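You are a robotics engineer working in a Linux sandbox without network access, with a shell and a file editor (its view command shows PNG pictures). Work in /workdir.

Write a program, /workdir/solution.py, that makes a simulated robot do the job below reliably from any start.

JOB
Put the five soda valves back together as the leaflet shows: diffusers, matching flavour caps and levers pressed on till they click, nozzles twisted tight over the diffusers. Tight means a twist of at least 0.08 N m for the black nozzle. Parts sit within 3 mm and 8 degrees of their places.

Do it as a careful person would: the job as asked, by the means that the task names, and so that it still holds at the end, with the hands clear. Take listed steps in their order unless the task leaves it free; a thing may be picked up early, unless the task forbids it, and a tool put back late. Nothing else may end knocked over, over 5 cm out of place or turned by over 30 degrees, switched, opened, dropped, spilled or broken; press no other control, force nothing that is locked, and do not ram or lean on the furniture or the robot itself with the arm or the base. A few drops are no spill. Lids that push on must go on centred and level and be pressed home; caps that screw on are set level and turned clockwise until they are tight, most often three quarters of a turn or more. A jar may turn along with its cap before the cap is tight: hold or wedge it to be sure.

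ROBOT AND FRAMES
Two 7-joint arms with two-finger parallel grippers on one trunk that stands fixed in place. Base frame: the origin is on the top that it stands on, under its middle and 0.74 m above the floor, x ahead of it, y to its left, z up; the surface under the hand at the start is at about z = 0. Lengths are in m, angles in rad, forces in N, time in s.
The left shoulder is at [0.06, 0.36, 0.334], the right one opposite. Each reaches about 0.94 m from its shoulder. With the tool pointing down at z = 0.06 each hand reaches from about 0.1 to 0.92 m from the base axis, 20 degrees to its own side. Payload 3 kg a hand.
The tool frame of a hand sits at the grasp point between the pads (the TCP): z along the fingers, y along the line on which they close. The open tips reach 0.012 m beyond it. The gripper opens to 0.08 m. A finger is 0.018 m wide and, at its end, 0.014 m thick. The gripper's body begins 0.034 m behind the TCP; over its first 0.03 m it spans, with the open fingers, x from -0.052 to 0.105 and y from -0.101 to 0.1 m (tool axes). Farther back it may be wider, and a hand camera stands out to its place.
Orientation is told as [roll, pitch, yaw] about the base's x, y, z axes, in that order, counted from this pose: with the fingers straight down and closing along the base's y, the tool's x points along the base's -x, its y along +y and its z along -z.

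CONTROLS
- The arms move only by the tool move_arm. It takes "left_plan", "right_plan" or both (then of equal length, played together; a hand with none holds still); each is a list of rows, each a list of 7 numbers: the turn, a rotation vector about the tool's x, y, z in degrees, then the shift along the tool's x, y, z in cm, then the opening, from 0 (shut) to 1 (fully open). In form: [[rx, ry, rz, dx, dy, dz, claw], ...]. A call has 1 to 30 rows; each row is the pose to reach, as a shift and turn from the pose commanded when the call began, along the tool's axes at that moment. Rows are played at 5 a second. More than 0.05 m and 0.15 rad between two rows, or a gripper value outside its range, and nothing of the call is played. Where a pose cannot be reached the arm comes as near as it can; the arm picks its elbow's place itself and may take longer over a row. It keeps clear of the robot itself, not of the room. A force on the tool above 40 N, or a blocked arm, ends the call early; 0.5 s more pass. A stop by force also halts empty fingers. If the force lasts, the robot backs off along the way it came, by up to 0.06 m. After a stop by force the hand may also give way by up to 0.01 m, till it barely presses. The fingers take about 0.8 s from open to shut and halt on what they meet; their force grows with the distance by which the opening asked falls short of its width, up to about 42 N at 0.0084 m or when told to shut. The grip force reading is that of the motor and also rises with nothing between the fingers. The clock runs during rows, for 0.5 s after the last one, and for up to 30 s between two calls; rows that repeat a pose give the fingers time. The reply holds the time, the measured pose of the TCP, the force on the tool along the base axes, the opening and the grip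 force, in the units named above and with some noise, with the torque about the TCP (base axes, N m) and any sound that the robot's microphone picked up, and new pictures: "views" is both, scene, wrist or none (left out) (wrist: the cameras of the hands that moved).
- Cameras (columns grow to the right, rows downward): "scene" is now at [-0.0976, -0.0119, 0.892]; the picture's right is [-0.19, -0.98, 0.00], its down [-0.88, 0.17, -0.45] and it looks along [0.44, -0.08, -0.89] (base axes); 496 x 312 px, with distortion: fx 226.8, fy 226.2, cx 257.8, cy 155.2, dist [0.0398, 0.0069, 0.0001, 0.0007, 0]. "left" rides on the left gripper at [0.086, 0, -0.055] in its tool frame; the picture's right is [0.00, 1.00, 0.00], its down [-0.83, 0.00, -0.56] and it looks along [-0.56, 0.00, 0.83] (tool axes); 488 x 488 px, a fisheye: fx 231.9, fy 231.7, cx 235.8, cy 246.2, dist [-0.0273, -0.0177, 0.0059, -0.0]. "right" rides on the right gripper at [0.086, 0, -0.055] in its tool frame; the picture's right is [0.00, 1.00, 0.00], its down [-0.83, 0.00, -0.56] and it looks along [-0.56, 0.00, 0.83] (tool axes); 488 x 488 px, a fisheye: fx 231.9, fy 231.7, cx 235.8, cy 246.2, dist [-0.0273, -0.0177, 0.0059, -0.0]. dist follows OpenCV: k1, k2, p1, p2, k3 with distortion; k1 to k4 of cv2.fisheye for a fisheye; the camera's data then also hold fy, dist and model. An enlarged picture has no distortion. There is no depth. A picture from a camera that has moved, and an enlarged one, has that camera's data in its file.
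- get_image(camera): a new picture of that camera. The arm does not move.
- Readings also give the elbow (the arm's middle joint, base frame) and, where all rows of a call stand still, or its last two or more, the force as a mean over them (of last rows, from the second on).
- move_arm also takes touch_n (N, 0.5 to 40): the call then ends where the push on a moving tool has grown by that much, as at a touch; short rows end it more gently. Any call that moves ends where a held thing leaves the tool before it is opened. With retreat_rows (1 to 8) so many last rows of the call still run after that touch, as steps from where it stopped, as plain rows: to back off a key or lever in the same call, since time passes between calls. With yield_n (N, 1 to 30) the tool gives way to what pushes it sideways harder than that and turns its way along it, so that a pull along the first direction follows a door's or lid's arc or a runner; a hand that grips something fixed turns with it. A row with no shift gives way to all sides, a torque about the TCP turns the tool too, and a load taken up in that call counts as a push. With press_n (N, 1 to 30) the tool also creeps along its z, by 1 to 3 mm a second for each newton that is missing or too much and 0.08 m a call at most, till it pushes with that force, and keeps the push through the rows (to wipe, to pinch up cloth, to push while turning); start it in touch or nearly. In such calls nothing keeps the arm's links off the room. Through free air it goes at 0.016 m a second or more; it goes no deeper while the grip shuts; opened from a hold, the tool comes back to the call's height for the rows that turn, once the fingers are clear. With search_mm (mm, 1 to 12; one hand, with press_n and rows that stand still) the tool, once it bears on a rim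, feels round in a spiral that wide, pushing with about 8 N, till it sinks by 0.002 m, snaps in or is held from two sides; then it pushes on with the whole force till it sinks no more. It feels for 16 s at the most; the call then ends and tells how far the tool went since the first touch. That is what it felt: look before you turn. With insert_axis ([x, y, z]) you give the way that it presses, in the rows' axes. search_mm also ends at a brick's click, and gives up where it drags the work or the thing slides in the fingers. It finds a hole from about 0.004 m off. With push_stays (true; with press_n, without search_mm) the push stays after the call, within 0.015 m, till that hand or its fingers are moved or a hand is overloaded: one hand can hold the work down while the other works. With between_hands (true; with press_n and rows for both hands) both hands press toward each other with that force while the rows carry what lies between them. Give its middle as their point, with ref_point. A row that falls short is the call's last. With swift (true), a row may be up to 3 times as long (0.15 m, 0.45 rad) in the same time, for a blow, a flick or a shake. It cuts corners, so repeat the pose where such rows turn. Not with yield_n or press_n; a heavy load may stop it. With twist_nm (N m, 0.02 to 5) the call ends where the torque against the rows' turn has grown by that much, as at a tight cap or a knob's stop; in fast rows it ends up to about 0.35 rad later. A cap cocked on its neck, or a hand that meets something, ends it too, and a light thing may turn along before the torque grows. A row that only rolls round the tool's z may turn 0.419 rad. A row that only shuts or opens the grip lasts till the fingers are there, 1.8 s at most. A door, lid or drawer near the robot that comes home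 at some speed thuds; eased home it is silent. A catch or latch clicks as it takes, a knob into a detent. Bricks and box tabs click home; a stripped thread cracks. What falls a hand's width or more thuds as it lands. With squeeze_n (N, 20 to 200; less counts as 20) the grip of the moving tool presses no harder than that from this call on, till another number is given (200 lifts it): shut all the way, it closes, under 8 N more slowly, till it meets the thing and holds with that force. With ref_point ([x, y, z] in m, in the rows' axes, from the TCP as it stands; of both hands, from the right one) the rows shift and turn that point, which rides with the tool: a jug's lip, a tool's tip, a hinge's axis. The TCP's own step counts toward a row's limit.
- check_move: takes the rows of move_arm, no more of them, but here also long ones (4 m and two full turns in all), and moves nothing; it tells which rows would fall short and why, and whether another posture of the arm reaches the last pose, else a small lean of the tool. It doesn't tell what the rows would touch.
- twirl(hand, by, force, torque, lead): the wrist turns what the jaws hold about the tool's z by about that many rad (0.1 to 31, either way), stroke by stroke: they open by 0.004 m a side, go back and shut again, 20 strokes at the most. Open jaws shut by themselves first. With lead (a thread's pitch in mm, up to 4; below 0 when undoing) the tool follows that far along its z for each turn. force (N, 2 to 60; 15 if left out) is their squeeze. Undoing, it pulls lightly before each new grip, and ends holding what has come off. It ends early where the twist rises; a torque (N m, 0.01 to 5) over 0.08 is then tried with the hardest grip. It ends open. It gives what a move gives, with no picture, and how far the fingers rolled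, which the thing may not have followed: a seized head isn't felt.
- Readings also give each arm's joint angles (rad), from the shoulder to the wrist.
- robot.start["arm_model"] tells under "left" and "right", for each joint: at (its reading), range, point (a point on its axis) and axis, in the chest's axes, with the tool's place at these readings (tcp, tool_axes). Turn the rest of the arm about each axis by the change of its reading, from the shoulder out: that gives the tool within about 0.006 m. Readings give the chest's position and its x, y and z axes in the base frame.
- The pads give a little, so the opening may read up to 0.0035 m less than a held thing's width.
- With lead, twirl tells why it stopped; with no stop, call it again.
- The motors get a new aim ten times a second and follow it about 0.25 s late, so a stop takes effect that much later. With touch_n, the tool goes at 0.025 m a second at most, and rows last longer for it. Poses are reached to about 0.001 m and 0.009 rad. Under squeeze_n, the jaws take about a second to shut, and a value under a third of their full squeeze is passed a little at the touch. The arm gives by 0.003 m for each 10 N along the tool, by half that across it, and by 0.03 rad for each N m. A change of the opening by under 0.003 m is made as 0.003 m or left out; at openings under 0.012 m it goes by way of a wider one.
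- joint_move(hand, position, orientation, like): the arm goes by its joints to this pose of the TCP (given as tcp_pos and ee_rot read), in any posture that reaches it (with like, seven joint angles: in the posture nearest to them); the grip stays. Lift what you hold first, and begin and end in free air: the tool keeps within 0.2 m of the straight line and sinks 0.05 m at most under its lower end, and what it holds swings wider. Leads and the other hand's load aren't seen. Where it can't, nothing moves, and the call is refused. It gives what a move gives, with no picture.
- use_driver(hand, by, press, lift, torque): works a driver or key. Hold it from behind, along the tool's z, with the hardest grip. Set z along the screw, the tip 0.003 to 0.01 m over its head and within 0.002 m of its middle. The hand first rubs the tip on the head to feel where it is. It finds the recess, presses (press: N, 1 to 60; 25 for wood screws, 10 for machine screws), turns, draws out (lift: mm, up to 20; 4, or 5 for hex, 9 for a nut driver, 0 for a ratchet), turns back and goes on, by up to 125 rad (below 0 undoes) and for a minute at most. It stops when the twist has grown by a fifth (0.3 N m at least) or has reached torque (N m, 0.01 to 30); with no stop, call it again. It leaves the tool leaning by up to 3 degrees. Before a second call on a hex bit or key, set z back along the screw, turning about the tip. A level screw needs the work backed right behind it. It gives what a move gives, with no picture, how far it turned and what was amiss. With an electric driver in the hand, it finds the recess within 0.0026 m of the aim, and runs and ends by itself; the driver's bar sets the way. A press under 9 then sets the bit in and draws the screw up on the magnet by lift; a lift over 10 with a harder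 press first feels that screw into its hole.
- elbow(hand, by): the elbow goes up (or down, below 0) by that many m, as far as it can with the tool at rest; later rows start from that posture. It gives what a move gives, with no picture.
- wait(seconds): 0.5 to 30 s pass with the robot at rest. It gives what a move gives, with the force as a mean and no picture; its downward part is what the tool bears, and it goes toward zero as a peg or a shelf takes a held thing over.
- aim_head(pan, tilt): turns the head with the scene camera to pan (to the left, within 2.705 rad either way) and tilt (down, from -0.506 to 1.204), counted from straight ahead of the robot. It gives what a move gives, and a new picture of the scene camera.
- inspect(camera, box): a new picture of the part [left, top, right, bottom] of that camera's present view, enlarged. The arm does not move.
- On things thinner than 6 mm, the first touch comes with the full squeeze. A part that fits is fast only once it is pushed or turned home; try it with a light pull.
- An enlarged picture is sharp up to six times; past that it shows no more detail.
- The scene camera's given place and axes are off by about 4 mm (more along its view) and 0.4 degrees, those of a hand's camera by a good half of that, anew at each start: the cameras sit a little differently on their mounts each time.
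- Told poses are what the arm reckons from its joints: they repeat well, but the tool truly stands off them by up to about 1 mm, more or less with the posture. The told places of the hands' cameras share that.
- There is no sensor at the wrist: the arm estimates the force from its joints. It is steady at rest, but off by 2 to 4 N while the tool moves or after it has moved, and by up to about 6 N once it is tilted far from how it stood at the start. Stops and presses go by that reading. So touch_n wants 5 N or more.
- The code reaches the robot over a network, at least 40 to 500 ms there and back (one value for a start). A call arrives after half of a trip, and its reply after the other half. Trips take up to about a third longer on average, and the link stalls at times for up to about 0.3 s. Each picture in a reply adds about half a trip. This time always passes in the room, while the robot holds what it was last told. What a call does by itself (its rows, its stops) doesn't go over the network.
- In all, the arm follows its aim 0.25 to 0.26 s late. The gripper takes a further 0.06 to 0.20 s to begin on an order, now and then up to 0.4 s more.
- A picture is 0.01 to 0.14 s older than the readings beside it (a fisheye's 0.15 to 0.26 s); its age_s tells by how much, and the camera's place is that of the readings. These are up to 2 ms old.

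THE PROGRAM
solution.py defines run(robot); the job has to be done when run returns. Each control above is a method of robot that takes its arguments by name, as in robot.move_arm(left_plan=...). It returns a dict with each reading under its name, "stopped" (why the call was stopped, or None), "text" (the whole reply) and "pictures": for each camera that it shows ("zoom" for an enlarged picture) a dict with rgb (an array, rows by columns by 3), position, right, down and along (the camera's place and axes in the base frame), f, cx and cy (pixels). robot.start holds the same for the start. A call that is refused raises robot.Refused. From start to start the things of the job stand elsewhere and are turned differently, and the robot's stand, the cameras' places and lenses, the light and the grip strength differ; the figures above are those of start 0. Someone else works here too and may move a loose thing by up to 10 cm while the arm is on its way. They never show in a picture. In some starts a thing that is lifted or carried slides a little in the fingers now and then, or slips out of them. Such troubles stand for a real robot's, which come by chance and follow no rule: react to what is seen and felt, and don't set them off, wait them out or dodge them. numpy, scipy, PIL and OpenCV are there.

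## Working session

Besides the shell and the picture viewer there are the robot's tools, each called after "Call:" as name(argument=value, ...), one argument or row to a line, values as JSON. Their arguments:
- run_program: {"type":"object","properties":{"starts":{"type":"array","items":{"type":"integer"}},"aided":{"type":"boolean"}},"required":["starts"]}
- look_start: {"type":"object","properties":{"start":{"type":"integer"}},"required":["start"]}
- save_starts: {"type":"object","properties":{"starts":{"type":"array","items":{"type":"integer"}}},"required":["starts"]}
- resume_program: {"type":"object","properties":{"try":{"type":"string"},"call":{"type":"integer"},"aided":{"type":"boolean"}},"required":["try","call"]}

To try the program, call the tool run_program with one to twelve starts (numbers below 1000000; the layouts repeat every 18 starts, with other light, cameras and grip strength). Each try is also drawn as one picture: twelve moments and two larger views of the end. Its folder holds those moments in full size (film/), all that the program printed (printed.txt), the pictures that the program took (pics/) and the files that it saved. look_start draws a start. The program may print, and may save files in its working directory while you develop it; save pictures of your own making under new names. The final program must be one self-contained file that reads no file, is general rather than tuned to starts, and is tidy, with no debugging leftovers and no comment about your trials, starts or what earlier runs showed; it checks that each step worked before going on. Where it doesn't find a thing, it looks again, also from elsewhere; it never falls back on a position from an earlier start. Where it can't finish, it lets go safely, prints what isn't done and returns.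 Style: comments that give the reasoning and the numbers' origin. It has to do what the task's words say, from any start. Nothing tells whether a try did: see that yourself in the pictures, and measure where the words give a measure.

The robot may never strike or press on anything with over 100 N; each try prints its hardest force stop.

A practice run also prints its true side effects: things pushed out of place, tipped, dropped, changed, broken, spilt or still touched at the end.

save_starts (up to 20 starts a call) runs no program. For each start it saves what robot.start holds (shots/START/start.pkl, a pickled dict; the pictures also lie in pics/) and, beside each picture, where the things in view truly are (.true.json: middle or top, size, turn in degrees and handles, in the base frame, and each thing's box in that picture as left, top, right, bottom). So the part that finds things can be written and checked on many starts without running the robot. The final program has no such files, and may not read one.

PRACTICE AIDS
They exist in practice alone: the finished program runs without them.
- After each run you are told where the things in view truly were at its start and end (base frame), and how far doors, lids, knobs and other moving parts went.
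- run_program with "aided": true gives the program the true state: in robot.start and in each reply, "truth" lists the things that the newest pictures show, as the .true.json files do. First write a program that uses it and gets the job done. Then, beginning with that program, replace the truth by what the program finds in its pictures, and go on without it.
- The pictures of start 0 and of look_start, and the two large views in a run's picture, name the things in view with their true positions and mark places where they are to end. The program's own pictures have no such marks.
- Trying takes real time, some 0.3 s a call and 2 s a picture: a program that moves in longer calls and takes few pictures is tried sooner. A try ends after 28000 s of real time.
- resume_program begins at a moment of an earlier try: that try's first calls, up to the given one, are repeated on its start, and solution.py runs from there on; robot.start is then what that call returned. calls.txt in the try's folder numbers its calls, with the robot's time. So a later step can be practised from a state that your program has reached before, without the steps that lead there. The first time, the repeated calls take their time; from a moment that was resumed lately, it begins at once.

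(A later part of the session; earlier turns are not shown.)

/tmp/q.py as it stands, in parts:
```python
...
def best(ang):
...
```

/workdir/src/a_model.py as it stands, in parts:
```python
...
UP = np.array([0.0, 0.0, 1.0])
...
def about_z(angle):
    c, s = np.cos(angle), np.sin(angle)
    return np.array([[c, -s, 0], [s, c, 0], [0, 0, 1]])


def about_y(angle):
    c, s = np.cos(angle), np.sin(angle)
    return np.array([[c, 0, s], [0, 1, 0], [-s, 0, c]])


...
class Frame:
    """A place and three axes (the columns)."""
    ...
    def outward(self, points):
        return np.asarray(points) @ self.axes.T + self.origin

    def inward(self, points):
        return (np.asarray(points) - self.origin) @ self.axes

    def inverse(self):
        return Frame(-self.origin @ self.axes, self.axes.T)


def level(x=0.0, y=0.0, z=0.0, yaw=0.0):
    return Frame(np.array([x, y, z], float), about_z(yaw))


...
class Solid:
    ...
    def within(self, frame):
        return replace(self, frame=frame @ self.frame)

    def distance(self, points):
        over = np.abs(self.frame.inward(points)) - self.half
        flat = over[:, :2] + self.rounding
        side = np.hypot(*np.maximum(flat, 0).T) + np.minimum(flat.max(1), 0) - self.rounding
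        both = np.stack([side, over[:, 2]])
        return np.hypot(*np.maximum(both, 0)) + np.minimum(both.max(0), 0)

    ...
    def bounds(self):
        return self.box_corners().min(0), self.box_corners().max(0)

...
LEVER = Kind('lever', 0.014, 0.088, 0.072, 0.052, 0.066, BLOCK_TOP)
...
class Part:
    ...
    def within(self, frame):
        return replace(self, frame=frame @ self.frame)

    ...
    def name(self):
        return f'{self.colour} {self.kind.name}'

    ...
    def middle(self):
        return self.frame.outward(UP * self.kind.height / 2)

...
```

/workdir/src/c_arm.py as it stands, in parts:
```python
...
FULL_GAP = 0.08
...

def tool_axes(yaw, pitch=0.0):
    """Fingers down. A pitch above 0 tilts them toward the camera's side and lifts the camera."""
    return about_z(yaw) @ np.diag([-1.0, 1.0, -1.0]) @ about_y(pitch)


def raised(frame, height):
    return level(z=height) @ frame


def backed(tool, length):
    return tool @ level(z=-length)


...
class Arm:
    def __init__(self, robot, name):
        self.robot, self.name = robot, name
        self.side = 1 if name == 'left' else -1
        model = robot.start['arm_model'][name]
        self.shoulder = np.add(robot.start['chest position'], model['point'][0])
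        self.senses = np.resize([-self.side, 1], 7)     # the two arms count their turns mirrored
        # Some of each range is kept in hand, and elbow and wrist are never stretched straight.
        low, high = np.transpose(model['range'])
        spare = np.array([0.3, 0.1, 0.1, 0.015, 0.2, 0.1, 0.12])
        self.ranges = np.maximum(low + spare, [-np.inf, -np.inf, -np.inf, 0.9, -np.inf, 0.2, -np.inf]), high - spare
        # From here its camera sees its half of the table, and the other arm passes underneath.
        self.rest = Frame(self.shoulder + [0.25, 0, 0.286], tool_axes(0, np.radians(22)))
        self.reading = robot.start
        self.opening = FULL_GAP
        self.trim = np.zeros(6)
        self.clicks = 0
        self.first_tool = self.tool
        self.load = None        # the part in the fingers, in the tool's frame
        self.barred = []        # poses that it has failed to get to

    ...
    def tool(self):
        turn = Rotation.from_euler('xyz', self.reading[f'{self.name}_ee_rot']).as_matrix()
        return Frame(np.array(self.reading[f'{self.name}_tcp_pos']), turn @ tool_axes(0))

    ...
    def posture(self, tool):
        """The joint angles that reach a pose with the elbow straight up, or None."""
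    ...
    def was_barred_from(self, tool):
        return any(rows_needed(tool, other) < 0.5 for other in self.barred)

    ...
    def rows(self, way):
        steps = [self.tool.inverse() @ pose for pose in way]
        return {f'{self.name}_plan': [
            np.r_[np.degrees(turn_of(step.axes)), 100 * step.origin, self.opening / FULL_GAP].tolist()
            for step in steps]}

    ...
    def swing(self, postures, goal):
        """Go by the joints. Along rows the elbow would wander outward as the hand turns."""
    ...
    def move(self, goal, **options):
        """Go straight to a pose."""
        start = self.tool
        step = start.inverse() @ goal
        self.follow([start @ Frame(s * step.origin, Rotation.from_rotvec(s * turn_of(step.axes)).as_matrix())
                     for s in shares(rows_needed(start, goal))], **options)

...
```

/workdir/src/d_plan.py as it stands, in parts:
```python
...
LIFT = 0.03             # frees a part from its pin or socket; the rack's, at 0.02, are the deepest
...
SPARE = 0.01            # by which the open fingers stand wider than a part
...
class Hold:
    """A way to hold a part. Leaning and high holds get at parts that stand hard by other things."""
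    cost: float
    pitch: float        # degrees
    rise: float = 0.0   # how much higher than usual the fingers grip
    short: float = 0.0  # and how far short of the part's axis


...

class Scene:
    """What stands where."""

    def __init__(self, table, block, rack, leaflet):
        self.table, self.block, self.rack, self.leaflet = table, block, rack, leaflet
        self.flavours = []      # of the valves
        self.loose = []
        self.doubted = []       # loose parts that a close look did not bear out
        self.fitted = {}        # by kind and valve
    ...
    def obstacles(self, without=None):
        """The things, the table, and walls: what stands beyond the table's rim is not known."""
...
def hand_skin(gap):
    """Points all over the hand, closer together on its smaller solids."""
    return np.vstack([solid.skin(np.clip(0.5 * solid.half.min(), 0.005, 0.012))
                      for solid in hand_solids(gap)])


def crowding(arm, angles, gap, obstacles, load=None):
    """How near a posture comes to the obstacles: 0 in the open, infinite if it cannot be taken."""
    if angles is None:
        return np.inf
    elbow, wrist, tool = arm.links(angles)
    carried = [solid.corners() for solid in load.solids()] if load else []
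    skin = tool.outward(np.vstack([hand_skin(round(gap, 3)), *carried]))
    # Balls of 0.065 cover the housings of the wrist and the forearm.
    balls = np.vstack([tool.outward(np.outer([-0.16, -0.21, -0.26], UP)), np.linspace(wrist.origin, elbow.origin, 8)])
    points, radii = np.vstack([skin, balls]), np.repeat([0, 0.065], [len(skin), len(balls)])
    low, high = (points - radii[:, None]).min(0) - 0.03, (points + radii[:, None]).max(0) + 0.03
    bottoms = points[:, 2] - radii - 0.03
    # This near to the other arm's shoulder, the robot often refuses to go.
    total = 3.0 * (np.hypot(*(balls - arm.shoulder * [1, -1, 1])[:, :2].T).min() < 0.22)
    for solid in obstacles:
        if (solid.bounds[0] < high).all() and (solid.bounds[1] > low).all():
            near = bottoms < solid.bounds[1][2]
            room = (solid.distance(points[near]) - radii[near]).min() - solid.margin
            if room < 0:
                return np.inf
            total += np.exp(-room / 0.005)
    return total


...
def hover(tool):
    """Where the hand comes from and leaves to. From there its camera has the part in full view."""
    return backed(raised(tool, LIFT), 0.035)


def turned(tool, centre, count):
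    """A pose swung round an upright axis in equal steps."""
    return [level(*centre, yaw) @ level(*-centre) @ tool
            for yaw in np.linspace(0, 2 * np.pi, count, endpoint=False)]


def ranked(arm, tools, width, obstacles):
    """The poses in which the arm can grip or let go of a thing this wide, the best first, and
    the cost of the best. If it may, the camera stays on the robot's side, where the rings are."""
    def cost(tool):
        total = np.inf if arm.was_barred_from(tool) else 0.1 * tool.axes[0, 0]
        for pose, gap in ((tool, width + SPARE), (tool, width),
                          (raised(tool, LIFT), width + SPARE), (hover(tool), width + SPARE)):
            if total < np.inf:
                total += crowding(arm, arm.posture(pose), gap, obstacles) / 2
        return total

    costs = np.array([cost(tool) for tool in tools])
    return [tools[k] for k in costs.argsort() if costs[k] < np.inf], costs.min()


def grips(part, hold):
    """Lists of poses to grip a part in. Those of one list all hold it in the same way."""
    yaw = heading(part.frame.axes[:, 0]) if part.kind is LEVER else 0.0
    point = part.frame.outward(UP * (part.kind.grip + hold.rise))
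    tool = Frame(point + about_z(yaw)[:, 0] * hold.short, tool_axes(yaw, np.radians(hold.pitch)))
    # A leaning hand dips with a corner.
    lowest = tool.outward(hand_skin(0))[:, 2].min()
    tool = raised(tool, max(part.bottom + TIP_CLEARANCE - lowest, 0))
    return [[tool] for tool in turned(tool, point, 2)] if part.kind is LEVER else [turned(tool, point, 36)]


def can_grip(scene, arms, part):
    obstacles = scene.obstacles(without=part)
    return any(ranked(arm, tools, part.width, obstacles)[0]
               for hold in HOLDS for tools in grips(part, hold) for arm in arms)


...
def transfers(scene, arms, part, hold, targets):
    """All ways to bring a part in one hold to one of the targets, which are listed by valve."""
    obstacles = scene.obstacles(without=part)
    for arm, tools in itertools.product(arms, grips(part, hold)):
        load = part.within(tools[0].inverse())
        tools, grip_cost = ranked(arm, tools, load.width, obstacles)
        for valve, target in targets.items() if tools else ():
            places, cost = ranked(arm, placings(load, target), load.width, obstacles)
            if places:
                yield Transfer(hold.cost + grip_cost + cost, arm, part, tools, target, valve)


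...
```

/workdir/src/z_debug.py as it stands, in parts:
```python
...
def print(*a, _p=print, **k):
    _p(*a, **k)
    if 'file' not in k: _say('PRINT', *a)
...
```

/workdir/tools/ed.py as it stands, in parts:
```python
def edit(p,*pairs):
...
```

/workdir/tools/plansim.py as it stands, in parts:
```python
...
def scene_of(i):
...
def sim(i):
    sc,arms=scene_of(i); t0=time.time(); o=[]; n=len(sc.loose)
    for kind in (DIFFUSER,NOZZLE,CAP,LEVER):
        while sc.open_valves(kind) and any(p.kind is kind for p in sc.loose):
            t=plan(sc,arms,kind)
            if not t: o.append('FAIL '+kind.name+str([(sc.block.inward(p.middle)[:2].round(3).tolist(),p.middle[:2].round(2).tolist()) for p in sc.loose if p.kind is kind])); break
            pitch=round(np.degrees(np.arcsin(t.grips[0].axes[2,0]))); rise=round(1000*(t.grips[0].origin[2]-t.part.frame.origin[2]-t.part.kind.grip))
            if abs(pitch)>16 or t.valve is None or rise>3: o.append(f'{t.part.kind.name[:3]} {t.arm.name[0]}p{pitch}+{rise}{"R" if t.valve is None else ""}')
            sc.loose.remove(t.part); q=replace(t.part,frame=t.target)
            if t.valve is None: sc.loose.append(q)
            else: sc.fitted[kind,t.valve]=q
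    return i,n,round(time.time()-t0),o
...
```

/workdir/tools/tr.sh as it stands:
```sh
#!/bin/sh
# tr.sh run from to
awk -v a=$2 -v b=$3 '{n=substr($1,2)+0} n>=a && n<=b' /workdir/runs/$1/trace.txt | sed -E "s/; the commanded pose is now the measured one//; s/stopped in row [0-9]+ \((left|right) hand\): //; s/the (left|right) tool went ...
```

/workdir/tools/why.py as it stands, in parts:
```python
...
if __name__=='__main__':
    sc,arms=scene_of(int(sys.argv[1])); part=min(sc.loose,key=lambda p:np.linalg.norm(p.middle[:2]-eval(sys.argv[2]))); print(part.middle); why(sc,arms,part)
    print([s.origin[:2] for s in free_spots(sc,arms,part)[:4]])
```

View /tmp/a.png

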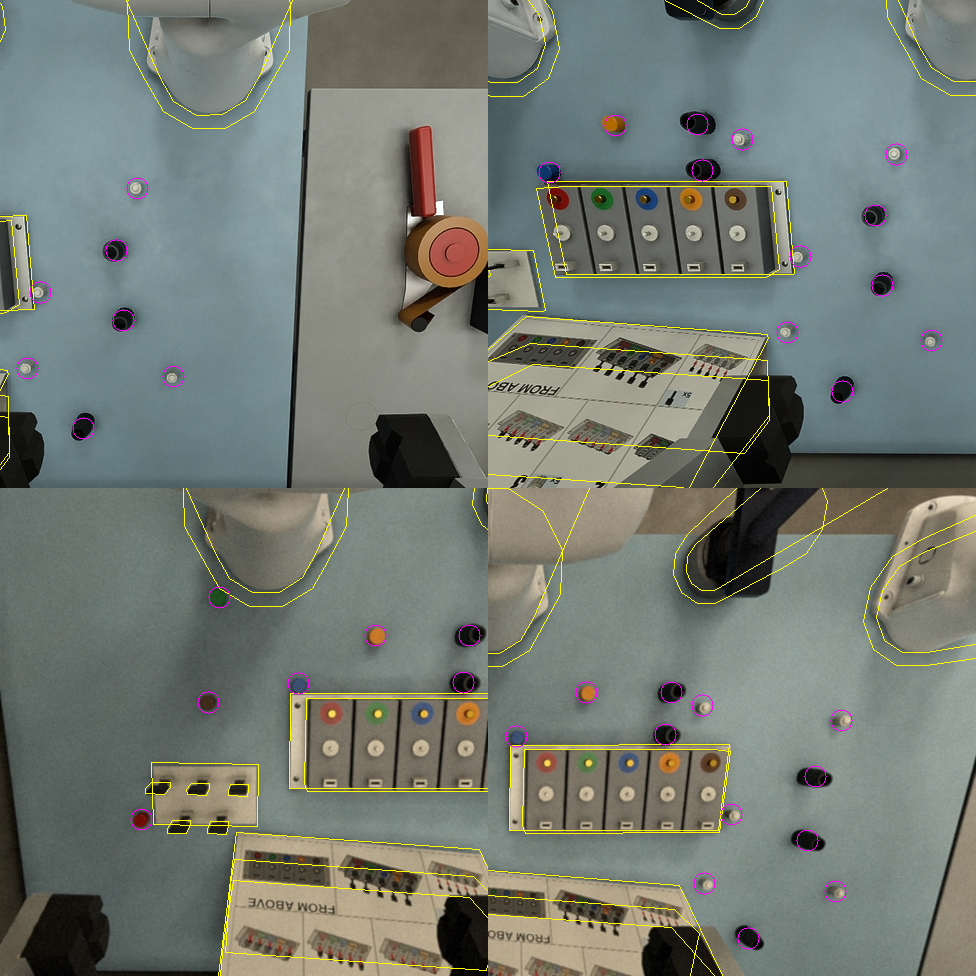

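```bash
cd /workdir; sed -i 's/why(sc,arms,part)$/why(sc,arms,part,int(os.environ.get("N",6)))/' tools/why.py; export OMP_NUM_THREADS=1; (N=60 python3 tools/why.py 14 "[0.206,-0.329]" > /tmp/w14.txt &  N=60 python3 tools/why.py 5 "[0.191,-0.294]" > /tmp/w5.txt; wait); for f in /tmp/w14.txt /tmp/w5.txt; do head -5 $f; echo ..; grep -E " l?r " $f | head -12; done; W=230 tools/tr.sh 021_start50 64 77; W=330 tools/tr.sh 021_start23 0 2000 | grep -n "REFUSED\|CHECK\|PRINT" | head
```

```text
[ 0.206  -0.329   0.0085]
    1.8 -8 0.0095 0.0 180 l l [-0.053  0.018 -0.046] [ 0.06 -0.36  0.07]
    1.8 -8 0.007 0.0 180 l l [-0.053  0.018 -0.046] [ 0.06 -0.36  0.07]
    1.8 -8 0.003 0.0 180 l l [-0.053  0.018 -0.046] [ 0.06 -0.36  0.07]
    0.6 -8 0.0095 0.0 170 l l [ 0.102  0.014 -0.058] [ 0.32 -0.37  0.06]
..
[ 0.191  -0.294   0.0085]
    7.3 40 0.0095 0.0 350 lr l [ 0.096 -0.014 -0.049] [ 0.06 -0.36  0.07]
    7.0 40 0.0095 0.0 340 l l [ 0.022 -0.102 -0.034] [ 0.06 -0.36  0.07]
    6.7 -16 0.0095 0.0 220 l l [-0.053 -0.018 -0.046] [ 0.06 -0.36  0.07]
    6.1 40 0.007 0.0 350 lr l [-0.01  -0.031  0.012] [ 0.   0.  -0.5]
..
    7.3 40 0.0095 0.0 350 lr l [ 0.096 -0.014 -0.049] [ 0.06 -0.36  0.07]
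    6.1 40 0.007 0.0 350 lr l [-0.01  -0.031  0.012] [ 0.   0.  -0.5]
    5.9 40 0.0095 0.0 30 lr lr [ 0.096  0.008 -0.049] [ 0.06 -0.36  0.07]
    5.9 40 0.007 0.0 30 lr lr [ 0.096  0.008 -0.049] [ 0.06 -0.36  0.07]
    5.6 48 0.007 0.0 30 lr lr [-0.032 -0.058 -0.084] [ 0.36 -0.13  0.02]
    5.2 40 0.0095 0.0 20 lr lr [ 0.096 -0.014 -0.049] [ 0.06 -0.36  0.07]
    5.2 40 0.007 0.0 20 lr lr [ 0.096 -0.014 -0.049] [ 0.06 -0.36  0.07]
    4.7 40 0.0095 0.0 0 lr l [ 0.096 -0.014 -0.049] [ 0.06 -0.36  0.07]
    4.7 40 0.007 0.0 0 lr l [ 0.096 -0.014 -0.049] [ 0.06 -0.36  0.07]
    4.2 40 0.0095 0.0 40 lr lr [ 0.096  0.014 -0.049] [ 0.06 -0.36  0.07]
    4.2 40 0.007 0.0 40 lr lr [ 0.096  0.014 -0.049] [ 0.06 -0.36  0.07]
    4.0 40 0.0095 0.0 10 lr lr [ 0.096 -0.014 -0.049] [ 0.06 -0.36  0.07]
[64 74s] ring_flavours ['red' 'green' 'blue' 'orange' 'brown'] 0.6s
[64 74s] locate [ 0.404 -0.562  0. ] -0.026 0.67 2.3s
[64 74s] find_levers [array([ 0.376 -0.501]) array([ 0.374 -0.561]) array([ 0.372 -0.621]) array([ 0.435 -0.533]) array([ 0.433 -0.593])] 0.3s
[64 74s] find_parts ['blue cap [ 0.552 -0.56 ]' 'green cap [ 0.25  -0.668]' 'black nozzle [ 0.244 -0.012]' 'black nozzle [0.45  0.092]' 'black nozzle [ 0.172 -0.024]' 'black nozzle [0.366 0.08 ]' 'blue cap [0.276 0.71 ]' 'orange c
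[64 74s] plan orange cap [ 0.208 -0.328] left valve None to [0.61  0.204 0. ] grips 1 pitch -8 cost 10.58 28.5s
[65 93s] . move_ l  [0.3104 0.3601 0.62] [-0.002 0.379 -0.002] [1.0 -1.7 -0.2] 0.0335 j3 0.0  
[66 96s] . joint l  [0.4897 0.0012 0.4144] [-0.225 0.049 -1.622] [1.0 0.1 -0.6] 0.0335 j3 0.019  
[66 96s] REFUSED joint_move [0.21287105853360208 -0.3279999999999994 0.08036960965560365] it found no way there; nothing moved
[68 103s] . move_ l  [0.3558 -0.2482 0.2107] [-0.103 -0.129 -2.595] [1.7 -0.6 -1.1] 0.0335 j3 0.288  
[70 108s] . move_ l  [0.2132 -0.3286 0.0805] [0.0 -0.138 3.14] [0.4 -0.2 -0.1] 0.0335 j3 0.564  
[73 109s] fit_standing orange cap [ 0.2067 -0.3301  0.0085] sup 0.91 moved [-1.3 -2.1  0. ] axis [0. 0. 1.] vs truth [ 0.7 -1.1 -0.5] tilt 0 orange flavour cap 0.2s
[74 112s] . move_ l  [0.2074 -0.3302 0.046] [-0.002 -0.139 -3.14] [0.9 -0.8 0.0] 0.0335 j3 1.534  
[75 113s] . move_ l {'touch_n': 12} [0.2073 -0.3301 0.046] [-0.002 -0.139 -3.14] [0.9 -0.8 0.2] 0.0335 j3 1.532 ["left hand out of reach approached as far as the arm can: row 1 (row 1: the arm would meet the robot's body; short by
[75 113s] PRINT Looking again: the left arm fell short
[76 114s] . move_ l  [0.2072 -0.3302 0.046] [-0.002 -0.139 -3.14] [0.9 -0.8 0.2] 0.0416 j3 1.532  
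[77 116s] . move_ l  [0.2118 -0.3297 0.1098] [-0.002 -0.139 -3.14] [1.5 -1.2 0.1] 0.0416 j3 1.428  
[77 116s] PRINT Not finished: the left arm finds no clear way
[77 116s] PRINT calls 77 clock 115.8 real 158
366:[448 748s] REFUSED joint_move [0.1962184604334204 -0.28956447073319824 0.08036960965560365] it found no way there; nothing moved
369:[454 759s] CHECK left hand would fall short: row 1 2 (row 1: the arm would meet the robot's body; short by 0.016 m and 0.0 rad; no clear posture reaches the last pose from here; it does with the tool turned by [-0.244 0.07 0.017] rad about the base axes)
370:[454 759s] REFUSED joint_move [0.19611147945997265 -0.28939515443982344 0.0804982380000239] it found no way there; nothing moved
372:[456 764s] REFUSED joint_move [0.194435529266801 -0.2877815395665788 0.08036960965560365] it found no way there; nothing moved
374:[460 770s] CHECK left hand would fall short: row 1 2 (row 1: the arm would meet the robot's body; short by 0.02 m and 0.0 rad; no clear posture reaches the last pose from here; it does with the tool turned by [0.122 0.227 -0.035] rad about the base axes)
375:[460 770s] PRINT Looking again: the left arm does not get there
378:[462 773s] PRINT Not finished: the left arm finds no clear way
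379:[462 773s] PRINT calls 462 clock 772.7 real 731
```

```bash
cd /workdir; cat > /tmp/p.py <<'E'
exec(open('/workdir/tools/plansim.py').read().split("def sim")[0])
sc,arms=scene_of(14); part=min(sc.loose,key=lambda p:np.linalg.norm(p.middle[:2]-[.206,-.329]))
obs=sc.obstacles(without=part); L=[]
sk=hand_skin(round(part.width+.008,3))
for roll in (-24,-16,-8,0,8,16,24):
  for pitch in range(-32,57,4):
    for yaw in range(0,360,10):
        ax=tool_axes(np.radians(yaw))@Rotation.from_euler('x',roll,degrees=True).as_matrix()@about_y(np.radians(pitch))
        t=Frame(part.frame.origin+UP*0.022,ax); P=t.outward(sk); t=raised(t,max(0,.002-t.outward(sk[sk[:,2]>-.012])[:,2].min())); P=t.outward(sk)
        lo,hi=P.min(0)-.02,P.max(0)+.02
        d=min(((s.distance(P)-s.margin).min(),j) for j,s in enumerate(obs) if (s.bounds[0]<hi).all() and (s.bounds[1]>lo).all() and s.bounds[1][2]>0)
        if d[0]>-0.002 and P[:,2].min()>0.001:
            fl=backed(t,.207).origin
            L.append((roll,pitch,yaw,round(t.origin[2],4))); print(roll,pitch,yaw,round(t.origin[2],3),round(d[0]*1000),'flange r %.3f'%np.hypot(fl[0]-.06,fl[1]+.36),''.join(a.name[0] for a in arms if a.posture(t) is not None))
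print(arms[1].ranges)
pickle.dump(L,open('/tmp/L.pkl','wb'))
E
OMP_NUM_THREADS=1 python3 /tmp/p.py > /tmp/p.txt; wc -l /tmp/p.txt; sort -k8 -n -r /tmp/p.txt | head -50; grep "^0 " /tmp/p.txt; tail -1 /tmp/p.txt
```

```text
34 /tmp/p.txt
-24 -8 190 0.026 -1 flange r 0.199 
-24 -4 180 0.025 -2 flange r 0.197 
0 -12 180 0.022 -1 flange r 0.192 l
-16 -8 190 0.022 -2 flange r 0.188 l
-24 -8 200 0.026 2 flange r 0.187 
-24 0 180 0.025 0 flange r 0.186 
-24 -4 190 0.025 1 flange r 0.186 
-8 -8 180 0.022 2 flange r 0.185 l
-16 -4 180 0.022 -1 flange r 0.183 l
24 -4 190 0.025 0 flange r 0.182 
-16 -8 200 0.022 2 flange r 0.180 l
8 -8 190 0.022 -1 flange r 0.179 l
0 -8 200 0.022 -2 flange r 0.178 l
0 -8 190 0.022 -2 flange r 0.178 l
0 -8 180 0.022 2 flange r 0.178 l
16 -8 180 0.022 1 flange r 0.177 l
-8 -8 200 0.022 -2 flange r 0.177 l
0 -8 170 0.022 0 flange r 0.176 l
8 -8 180 0.022 1 flange r 0.175 l
-16 -4 190 0.022 1 flange r 0.175 l
0 -8 160 0.022 -1 flange r 0.174 l
-24 -4 200 0.025 -1 flange r 0.174 
16 -4 190 0.022 0 flange r 0.172 l
-8 -8 210 0.022 -1 flange r 0.172 l
-8 -4 180 0.022 -1 flange r 0.171 l
-8 -4 190 0.022 1 flange r 0.167 l
-16 -4 200 0.022 -1 flange r 0.166 l
8 -4 190 0.022 1 flange r 0.165 l
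0 -4 200 0.022 -1 flange r 0.164 l
0 -4 190 0.022 1 flange r 0.164 l
0 -4 180 0.022 -2 flange r 0.163 l
0 -4 160 0.022 -1 flange r 0.162 l
-8 -4 200 0.022 -1 flange r 0.162 l
(array([-2.5623, -1.6279, -2.7623,  0.9   , -2.6623,  0.2   , -3.5277]), array([2.5623, 1.6279, 2.7623, 3.0219, 2.6623, 3.0241, 1.9569]))
0 -12 180 0.022 -1 flange r 0.192 l
0 -8 160 0.022 -1 flange r 0.174 l
0 -8 170 0.022 0 flange r 0.176 l
0 -8 180 0.022 2 flange r 0.178 l
0 -8 190 0.022 -2 flange r 0.178 l
0 -8 200 0.022 -2 flange r 0.178 l
0 -4 160 0.022 -1 flange r 0.162 l
0 -4 180 0.022 -2 flange r 0.163 l
0 -4 190 0.022 1 flange r 0.164 l
0 -4 200 0.022 -1 flange r 0.164 l
(array([-2.5623, -1.6279, -2.7623,  0.9   , -2.6623,  0.2   , -3.5277]), array([2.5623, 1.6279, 2.7623, 3.0219, 2.6623, 3.0241, 1.9569]))
```

```bash
cd /workdir; cat src/a_model.py src/b_vision.py src/c_arm.py > solution.py; python3 - <<'E' >> solution.py
import pickle
L=[tuple(float(x) for x in l) for l in pickle.load(open('/tmp/L.pkl','rb'))]
print('L=',L)
print('''
import re
def short(t):
    t=t.split('\\n')[0]
    for a,b in (("hand would fall short: row 1 (row 1:",""),("the arm would meet the robot's body","BODY"),("no clear posture reaches the last pose from here","NONE"),("it does with the tool turned by","lean"),("rad about the base axes",""),("short by","")): t=t.replace(a,b)
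    return t[:170]
def run(robot):
    arms=[Arm(robot,h) for h in ('left','right')]
    for arm in arms:
        arm.move(raised(arm.tool, 0.42 - arm.tool.origin[2]))
        arm.swing([arm.angles, arm.posture(arm.rest)], arm.rest)
    f=open('trace.txt','w')
    for arm in arms:
        arm.reading=arms[1].reading
        for roll,pitch,yaw,z in L:
            ax=tool_axes(np.radians(yaw))@Rotation.from_euler('x',roll,degrees=True).as_matrix()@about_y(np.radians(pitch))
            t=Frame(np.array([.206,-.329,z]),ax)
            try: r=short(robot.check_move(**arm.rows([t]))['text'])
            except robot.Refused as e: r='REF '+str(e)[:100]
            print(int(roll),int(pitch),int(yaw),r,file=f,flush=True)
''')
E
```

```text
(no output)
```

Call:
run_program(
  starts=[14],
  aided=true,
)

```text
start 14: the program ran to its end; ended at 18 s after 72 calls; force stops 0; side effects: none; picture: runs/022_start14/film.png
truly, at the start (base frame, m): white diffuser middle [0.222, 0.254, 0.011], turned 137.0 degrees; white diffuser middle [0.177, -0.186, 0.011], turned -93.0 degrees; white diffuser middle [0.444, 0.184, 0.011], turned 93.0 degrees; white diffuser middle [0.482, -0.001, 0.011], turned -30.0 degrees; black nozzle middle [0.247, 0.144, 0.022], turned -15.0 degrees; black nozzle middle [0.17, -0.024, 0.022], turned 42.0 degrees; black nozzle middle [0.364, 0.08, 0.022], turned -22.0 degrees; black nozzle middle [0.448, 0.091, 0.022], turned 90.0 degrees; black nozzle middle [0.241, -0.011, 0.022], turned 0.0 degrees; brown flavour cap middle [0.411, -0.44, 0.009], turned 109.0 degrees; orange flavour cap middle [0.206, -0.329, 0.009], turned 26.0 degrees; blue flavour cap middle [0.551, -0.562, 0.009], turned 43.0 degrees; green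 flavour cap middle [0.249, -0.67, 0.009], turned -32.0 degrees; red flavour cap middle [0.449, -0.278, 0.009], turned 95.0 degrees; cup lever middle [0.375, -0.505, 0.05], turned -90.0 degrees; cup lever middle [0.375, -0.565, 0.05], turned -90.0 degrees
truly, at the end (base frame, m): white diffuser middle [0.14, 0.042, 0.011], turned -130.0 degrees; white diffuser middle [0.222, 0.254, 0.011], turned 137.0 degrees; white diffuser middle [0.444, 0.184, 0.011], turned 93.0 degrees; white diffuser middle [0.482, -0.001, 0.011], turned -30.0 degrees; black nozzle middle [0.247, 0.144, 0.022], turned -15.0 degrees; black nozzle middle [0.17, -0.024, 0.022], turned 42.0 degrees; black nozzle middle [0.364, 0.08, 0.022], turned -22.0 degrees; black nozzle middle [0.448, 0.091, 0.022], turned 90.0 degrees; black nozzle middle [0.241, -0.011, 0.022], turned 0.0 degrees; brown flavour cap middle [0.411, -0.44, 0.009], turned 109.0 degrees; orange flavour cap middle [0.206, -0.329, 0.009], turned 26.0 degrees; blue flavour cap middle [0.551, -0.562, 0.009], turned 43.0 degrees; green flavour cap middle [0.249, -0.67, 0.009], turned -32.0 degrees; red flavour cap middle [0.449, -0.278, 0.009], turned 95.0 degrees; cup lever middle [0.375, -0.505, 0.05], turned -90.0 degrees; cup lever middle [0.375, -0.565, 0.05], turned -90.0 degrees
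```

```bash
cd /workdir; cat runs/022*/trace.txt | cut -c1-170
```

```text
-24 -8 190 every row is in reach
-24 -8 200 left  BODY;  0.004 m and 0.017 rad; NONE; lean [-0.227, 0.105, -0.052] )
-24 -4 180 left  joint 7 at its end (1 is at the shoulder);  0.342 m and 1.134 rad; another posture of the arm reaches the last pose)
-24 -4 190 left  BODY;  0.008 m and 0.035 rad; NONE; lean [-0.209, 0.14, -0.07] )
-24 -4 200 left  BODY;  0.014 m and 0.052 rad; NONE; lean [-0.227, 0.105, -0.07] )
-24 0 180 left  joint 7 at its end (1 is at the shoulder);  0.34 m and 1.152 rad; NONE; lean [-0.262, 0.0, 0.0] )
-16 -8 190 every row is in reach
-16 -8 200 left  BODY;  0.004 m and 0.017 rad; NONE; lean [-0.244, 0.105, -0.017] )
-16 -4 180 left  joint 7 at its end (1 is at the shoulder);  0.358 m and 1.204 rad; NONE; lean [-0.262, 0.0, 0.017] )
-16 -4 190 left  BODY;  0.01 m and 0.035 rad; NONE; lean [-0.209, 0.14, -0.035] )
-16 -4 200 left  BODY;  0.014 m and 0.052 rad; NONE; lean [-0.244, 0.105, -0.035] )
-8 -8 180 left  BODY;  0.372 m and 1.257 rad; another posture of the arm reaches the last pose)
-8 -8 200 left  BODY;  0.005 m and 0.017 rad; NONE; lean [0.244, 0.087, -0.035] )
-8 -8 210 left  BODY;  0.014 m and 0.035 rad; NONE; lean [0.227, 0.122, -0.035] )
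-8 -4 180 left  joint 7 at its end (1 is at the shoulder);  0.372 m and 1.257 rad; NONE; lean [-0.262, 0.0, 0.017] )
-8 -4 190 left  BODY;  0.01 m and 0.035 rad; NONE; lean [-0.209, 0.157, -0.017] )
-8 -4 200 left  BODY;  0.015 m and 0.052 rad; NONE; lean [-0.244, 0.105, -0.017] )
0 -12 180 every row is in reach
0 -8 160 left  BODY;  0.347 m and 1.065 rad; NONE; lean [-0.244, 0.087, 0.035] )
0 -8 170 left  BODY;  0.366 m and 1.187 rad; NONE; lean [-0.262, 0.052, 0.035] )
0 -8 180 left  BODY;  0.005 m and 0.017 rad; NONE; lean [-0.262, 0.0, 0.035] )
0 -8 190 every row is in reach
0 -8 200 left  BODY;  0.003 m and 0.017 rad; NONE; lean [-0.227, 0.105, 0.035] )
0 -4 160 left  BODY;  0.344 m and 1.047 rad; NONE; lean [-0.244, 0.087, 0.017] )
0 -4 180 left  BODY;  0.018 m and 0.052 rad; NONE; lean [-0.192, 0.192, 0.017] )
0 -4 190 left  BODY;  0.012 m and 0.035 rad; NONE; lean [-0.209, 0.157, 0.017] )
0 -4 200 left  BODY;  0.015 m and 0.052 rad; NONE; lean [-0.244, 0.105, 0.017] )
8 -8 180 left  BODY;  0.008 m and 0.035 rad; NONE; lean [-0.192, 0.175, 0.052] )
8 -8 190 every row is in reach
8 -4 190 left  BODY;  0.012 m and 0.035 rad; NONE; lean [-0.209, 0.14, 0.035] )
16 -8 180 left  BODY;  0.008 m and 0.035 rad; NONE; lean [-0.175, 0.175, 0.07] )
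16 -4 190 left  BODY;  0.011 m and 0.035 rad; NONE; lean [-0.209, 0.14, 0.07] )
24 -4 190 left  the arm would meet the other arm;  0.011 m and 0.035 rad; NONE; lean [-0.419, 0.262, 0.175] )
-24 -8 190 right  BODY;  0.272 m and 1.396 rad; another posture of the arm reaches the last pose)
-24 -8 200 right  BODY;  0.275 m and 1.326 rad; another posture of the arm reaches the last pose)
-24 -4 180 right  joint 2, 4 at its end (1 is at the shoulder);  0.144 m and 0.716 rad; another posture of the arm reaches the last pose)
-24 -4 190 right  BODY;  0.279 m and 1.414 rad; NONE; lean [-0.262, -0.035, 0.017] )
-24 -4 200 right  joint 4 at its end (1 is at the shoulder);  0.279 m and 1.344 rad; NONE; lean [-0.227, 0.105, -0.07] )
-24 0 180 right  joint 2, 4 at its end (1 is at the shoulder);  0.164 m and 0.838 rad; NONE; lean [-0.262, 0.0, 0.0] )
-16 -8 190 right  BODY;  0.261 m and 1.309 rad; another posture of the arm reaches the last pose)
-16 -8 200 right  BODY;  0.265 m and 1.257 rad; another posture of the arm reaches the last pose)
-16 -4 180 right  joint 2, 4 at its end (1 is at the shoulder);  0.179 m and 0.89 rad; NONE; lean [-0.262, 0.0, 0.017] )
-16 -4 190 right  BODY;  0.269 m and 1.344 rad; NONE; lean [-0.209, 0.14, -0.035] )
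-16 -4 200 right  BODY;  0.271 m and 1.292 rad; NONE; lean [-0.244, 0.105, -0.035] )
-8 -8 180 right  BODY;  0.196 m and 1.012 rad; another posture of the arm reaches the last pose)
-8 -8 200 right  BODY;  0.25 m and 1.169 rad; another posture of the arm reaches the last pose)
-8 -8 210 right  BODY;  0.252 m and 1.117 rad; NONE; lean [0.227, 0.122, -0.035] )
-8 -4 180 right  BODY;  0.207 m and 1.047 rad; NONE; lean [-0.262, 0.0, 0.017] )
-8 -4 190 right  BODY;  0.256 m and 1.274 rad; NONE; lean [-0.209, 0.157, -0.017] )
-8 -4 200 right  BODY;  0.257 m and 1.204 rad; NONE; lean [-0.244, 0.105, -0.017] )
0 -12 180 right  BODY;  0.213 m and 1.1 rad; another posture of the arm reaches the last pose)
0 -8 160 right  BODY;  0.218 m and 1.012 rad; another posture of the arm reaches the last pose)
0 -8 170 right  BODY;  0.216 m and 1.065 rad; NONE; lean [-0.262, 0.052, 0.035] )
0 -8 180 right  BODY;  0.228 m and 1.169 rad; another posture of the arm reaches the last pose)
0 -8 190 right  BODY;  0.229 m and 1.134 rad; another posture of the arm reaches the last pose)
0 -8 200 right  BODY;  0.233 m and 1.065 rad; another posture of the arm reaches the last pose)
0 -4 160 right  BODY;  0.244 m and 1.117 rad; NONE; lean [-0.244, 0.087, 0.017] )
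0 -4 180 right  BODY;  0.24 m and 1.239 rad; NONE; lean [-0.192, 0.192, 0.017] )
0 -4 190 right  BODY;  0.24 m and 1.187 rad; NONE; lean [-0.209, 0.157, 0.017] )
0 -4 200 right  BODY;  0.241 m and 1.117 rad; NONE; lean [-0.244, 0.105, 0.017] )
8 -8 180 right  BODY;  0.212 m and 1.082 rad; another posture of the arm reaches the last pose)
8 -8 190 right  BODY;  0.21 m and 1.012 rad; another posture of the arm reaches the last pose)
8 -4 190 right  BODY;  0.224 m and 1.082 rad; NONE; lean [-0.209, 0.14, 0.035] )
16 -8 180 right  BODY;  0.193 m and 0.977 rad; another posture of the arm reaches the last pose)
16 -4 190 right  BODY;  0.202 m and 0.977 rad; NONE; lean [-0.209, 0.14, 0.07] )
24 -4 190 right  BODY;  0.166 m and 0.785 rad; NONE; lean [0.262, 0.052, -0.017] )
```

```bash
cd /workdir; cat > /tmp/f.py <<'E'
exec(open('/workdir/tools/dev.py').read())
L=pickle.load(open('/tmp/L.pkl','rb')); T=open('/workdir/runs/022_start14/trace.txt').read().split('\n')
ok=np.array(['another' in t or 'every' in t for t in T[33:66]]); okl=np.array(['another' in t or 'every' in t for t in T[:33]])
F=[Frame(np.array([.206,-.329,z]),tool_axes(np.radians(yaw))@Rotation.from_euler('x',roll,degrees=True).as_matrix()@about_y(np.radians(pitch))) for roll,pitch,yaw,z in L]
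for o in (ok,okl):
  B=[]
  for cx in np.arange(-.06,.061,.01):
    for cy in np.arange(-.08,.081,.01):
        for cz in np.arange(.03,.3,.01):
            r=np.array([np.hypot(*(f.outward([cx,cy,-cz])[:2]-[.06,-.36])) for f in F]); B.append((r[o].min()-r[~o].max(),cx,cy,cz,r[o].min()))
  print(np.array(sorted(B)[::-1][:8]))
E
python3 /tmp/f.py
```

```text
[[-0.0013  0.     -0.      0.03    0.1519]
 [-0.0015  0.01   -0.      0.03    0.1614]
 [-0.0016  0.01   -0.      0.04    0.1626]
 [-0.0017  0.     -0.      0.04    0.1529]
 [-0.0018  0.01   -0.      0.05    0.1638]
 [-0.0019 -0.01   -0.      0.03    0.1421]
 [-0.0021  0.01   -0.      0.06    0.1649]
 [-0.0021  0.     -0.      0.05    0.1539]]
[[ 0.0005  0.06   -0.      0.11    0.2239]
 [ 0.0005  0.06   -0.      0.1     0.2226]
 [ 0.0004  0.06   -0.      0.09    0.2212]
 [ 0.0004  0.06   -0.      0.08    0.2198]
 [ 0.0004  0.05   -0.      0.11    0.2141]
 [ 0.0004  0.05   -0.      0.1     0.2127]
 [ 0.0004  0.05   -0.      0.09    0.2113]
 [ 0.0004  0.06   -0.      0.07    0.2183]]
```

```bash
cd /workdir; W=250 tools/tr.sh 021_start30 226 243; echo; W=250 tools/tr.sh 021_start30 268 280
```

```text
[226 372s] . move_ l  [0.6505 0.1388 0.0187] [0.0 0.0 -0.695] [-1.5 -1.5 -1.4] 0.033 j3 0.009  
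[227 374s] . move_ l  [0.6499 0.1391 0.0831] [0.0 0.0 -0.695] [-1.5 -0.6 -3.6] 0.033 j3 0.014  
[228 376s] . joint l  [0.6497 0.1387 0.2398] [0.0 -0.002 -0.695] [-0.6 -0.8 -4.4] 0.033 j3 0.028  
[229 380s] . joint l  [0.3654 -0.2665 0.2395] [-0.001 0.002 0.611] [0.4 0.2 -3.9] 0.033 j3 0.016  
[230 381s] . joint l  [0.3655 -0.2662 0.1332] [-0.004 0.002 0.609] [0.1 0.8 -2.4] 0.033 j3 0.017  
[233 382s] fit_block [ 0.35 -0.28  0.28] 0.1s
[234 382s] fit_held black nozzle [ 0.3653 -0.2666  0.136 ] sup 0.79 moved [ 0.2 -0.2  0. ] axis [0. 0. 1.] vs truth [0.3 0.4 0. ] tilt 0 black nozzle 0.8s
[235 386s] . move_ l {'touch_n': 12} [0.3644 -0.2663 0.1025] [-0.001 0.002 0.611] [-0.3 -0.5 -2.4] 0.033 j3 0.017  
[236 387s] . move_ l {'touch_n': 12} [0.3646 -0.2662 0.0803] [0.007 -0.003 0.611] [-1.0 0.9 -2.2] 0.033 j3 0.014  
[237 389s] . move_ l {'touch_n': 12} [0.3634 -0.2662 0.08] [0.0 0.002 0.611] [-0.8 0.2 -1.9] 0.033 j3 0.016  
[238 390s] . move_ l {'touch_n': 12} [0.3646 -0.2674 0.0802] [-0.005 -0.005 0.609] [-0.1 0.3 -2.5] 0.033 j3 0.01  
[239 392s] . move_ l {'press_n': 6} [0.3649 -0.2657 0.0728] [-0.009 -0.005 0.611] [-1.8 7.6 3.6] 0.0326 j3 0.01  
[240 398s] . move_ l {'press_n': 10 'search_mm': 4} [0.3649 -0.2657 0.0728] [-0.009 -0.005 0.609] [-2.3 2.3 -2.7] 0.0326 j3 0.01 ['went: [0.0 0.0 0.0]' 'it sank and bears again'] 
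[241 400s] . move_ l {'press_n': 8} [0.3649 -0.2657 0.0728] [-0.011 -0.005 0.609] [-4.5 6.6 6.0] 0.0325 j3 0.01  
[242 402s] . move_ l  [0.3649 -0.2657 0.0727] [-0.011 -0.004 0.609] [-1.8 1.7 -4.1] 0.0435 j3 0.01  
[243 403s] . move_ l  [0.365 -0.2653 0.1327] [-0.012 -0.003 0.609] [0.3 2.8 -3.3] 0.0435 j3 0.012  
[243 403s] PRINT Looking again: the left arm fell short

[268 443s] fit_block [0.23 0.31 0.32] 0.1s
[269 443s] fit_held black nozzle [ 0.3649 -0.1982  0.1363] sup 0.86 moved [-0.1  0.1  0. ] axis [0. 0. 1.] vs truth [-0.1 -0.2  0.3] tilt 0 black nozzle 0.3s
[270 446s] . move_ l {'touch_n': 12} [0.3647 -0.1984 0.1011] [0.0 -0.009 0.789] [0.2 0.9 -0.9] 0.0332 j3 -0.002  
[271 448s] . move_ l {'touch_n': 12} [0.364 -0.1983 0.0799] [0.002 0.004 0.789] [-0.4 -0.1 -0.9] 0.0332 j3 0.007  
[272 451s] . move_ l {'press_n': 6} [0.3647 -0.1978 0.0706] [0.002 0.004 0.789] [-1.2 5.0 7.2] 0.0332 j3 0.007  
[273 452s] . move_ l  [0.3646 -0.1978 0.0705] [0.002 0.005 0.789] [1.6 0.4 -1.6] 0.0442 j3 0.007  
[274 454s] . move_ l  [0.3646 -0.198 0.1324] [0.0 0.005 0.789] [-1.4 1.0 -2.1] 0.0442 j3 0.007  
[275 454s] fit_seated black nozzle [ 0.3644 -0.1981  0.0745] sup 0.85 moved [-0. 0. 2.5] axis [0. 0. 1.] vs truth [-0.6 -0.1  0.5] tilt 0 black nozzle 0.4s
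[276 455s] . move_ l  [0.3645 -0.198 0.1321] [0.002 0.005 0.789] [-1.5 1.0 -1.8] 0.0442 j3 0.007  
[277 458s] . joint l  [0.3642 -0.198 0.1367] [-0.004 0.0 -0.527] [-0.4 0.6 -3.7] 0.0442 j3 0.03  
[280 463s] . move_ l {'touch_n': 12} [0.3647 -0.198 0.0728] [-0.004 0.0 -0.525] [0.3 1.1 -2.2] 0.0442 j3 0.03  
```

```bash
cd /workdir/tools && cat ed.py && python3 - <<'E'
from ed import edit
edit('d_plan.py',
("    short: float = 0.0  #", "class Scene:"),
'''    short: float = 0.0  # how far short of the part's axis
    aside: float = 0.0  # and how far beside it, so that one finger draws the part in


HOLDS = sorted(Hold(abs(pitch - 1) / 16 + rise / 0.003, pitch, rise)
               for pitch in range(-16, 49, 8) for rise in (0, 0.003, 0.007))
# These are less sure, which does for moving a part to a better place.
SLIGHT_HOLDS = [Hold(6, -24), Hold(6, -32), Hold(6, 56, short=0.004), Hold(8, 56, short=0.008),
                *(Hold(8, pitch, 0.0095) for pitch in range(-16, 41, 8)),
                *(Hold(9, pitch, 0.007, short, aside) for pitch in (-16, -8, 0, 16, 32, 48)
                  for short in (-0.003, 0.003) for aside in (-0.018, 0.018))]


''',
("    # This near to the other arm's shoulder", "    for solid in obstacles:\n        if (solid.bounds"),
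'''    apart = np.hypot(*(balls - arm.other_shoulder)[:, :2].T).min()
    if apart < NEAREST_TO_SHOULDER:
        return np.inf
    total = 300 * max(CLEAR_OF_SHOULDER - apart, 0)
''',
("def ranked(", "def grips("),
'''def ranked(arm, tools, width, obstacles, opening=None):
    """The poses in which the arm can grip or let go of a thing this wide, the best first, and
    the cost of the best. If it may, the camera stays on the robot's side, where the rings are."""
    opening = opening or width + SPARE

    def cost(tool):
        total = np.inf if arm.was_barred_from(tool) else 0.1 * tool.axes[0, 0]
        for pose, gap in ((tool, opening), (tool, width), (raised(tool, LIFT), opening), (hover(tool), opening)):
            if total < np.inf:
                total += crowding(arm, arm.posture(pose), gap, obstacles) / 2
        return total

    costs = np.array([cost(tool) for tool in tools])
    return [tools[k] for k in costs.argsort() if costs[k] < np.inf], costs.min()


''',
"tool = Frame(point + about_z(yaw)[:, 0] * hold.short,", "tool = Frame(point + about_z(yaw) @ [hold.short, hold.aside, 0],",
"for tool in turned(tool, point, 2)]", "for tool in turned(tool, point, 4)]",
"def can_grip(", '''def centred(part, tool):
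    """A part in the tool's frame, once the pads have drawn it to their middle."""
    return part.within(level(y=-tool.inward(part.middle)[1]) @ tool.inverse())


def opening_for(part, tool):
    return min(centred(part, tool).width + 2 * abs(tool.inward(part.middle)[1]) + SPARE, FULL_GAP)


def can_grip(''',
("        load = part.within(tools[0].inverse())\n", "        for valve, target in targets"),
'''        load = centred(part, tools[0])
        tools, grip_cost = ranked(arm, tools, load.width, obstacles, opening_for(part, tools[0]))
        if part.kind is LEVER:
            grip_cost += 100 * load.width   # its flat faces give a surer hold than its edges
''',
)
edit('c_arm.py',
"\n\ndef tool_axes(", '''# The robot keeps a wrist this far from the other arm's shoulder. Between the two figures, the
# elbow has to give way, which it does along rows but not in a move by the joints.
NEAREST_TO_SHOULDER, CLEAR_OF_SHOULDER = 0.18, 0.22


def tool_axes(''',
"        self.senses =", "        self.other_shoulder = self.shoulder * [1, -1, 1]\n        self.senses =",
)
E
cd /workdir; sed -i 's/{"R" if t.valve is None else ""}/{"R" if t.valve is None else ""}{"A" if opening_for(t.part,t.grips[0])>.05 else ""}{"!%.0f"%t.cost if t.cost>12 else ""}/; s/if abs(pitch)>16 or/if t.part.kind is LEVER and opening_for(t.part,t.grips[0])>.03 or abs(pitch)>16 or/' tools/plansim.py; time OMP_NUM_THREADS=1 python3 tools/plansim.py "[14,5,12,23]"
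```

```text
def edit(p,*pairs):
    p='/workdir/src/'+p; s=open(p).read()
    for a,b in zip(pairs[::2],pairs[1::2]):
        if isinstance(a,tuple):   # from marker up to (not including) marker
            assert s.count(a[0])==1,(s.count(a[0]),a[0]); i=s.index(a[0]); j=s.index(a[1],i+1) if a[1] else len(s); s=s[:i]+b+s[j:]
        else:
            assert s.count(a)==1,(s.count(a),a); s=s.replace(a,b)
    open(p,'w').write(s)
(14, 20, 284, ['cap rp24+2R', 'cap rp0+0R', 'cap rp8+1R', 'FAIL cap[([-0.109, -0.099], [0.21, -0.33])]'])
(5, 20, 75, ['dif lp40+3', 'noz rp24+0', 'cap lp48+7!16', 'cap rp16+7'])
(12, 20, 90, ['cap rp56+6R', 'lev rp0+0'])
(23, 20, 63, ['cap rp16+7RA', 'dif lp32+3', 'cap rp24+2'])
real	4m44.399s
user	8m29.164s
sys	0m0.096s
```

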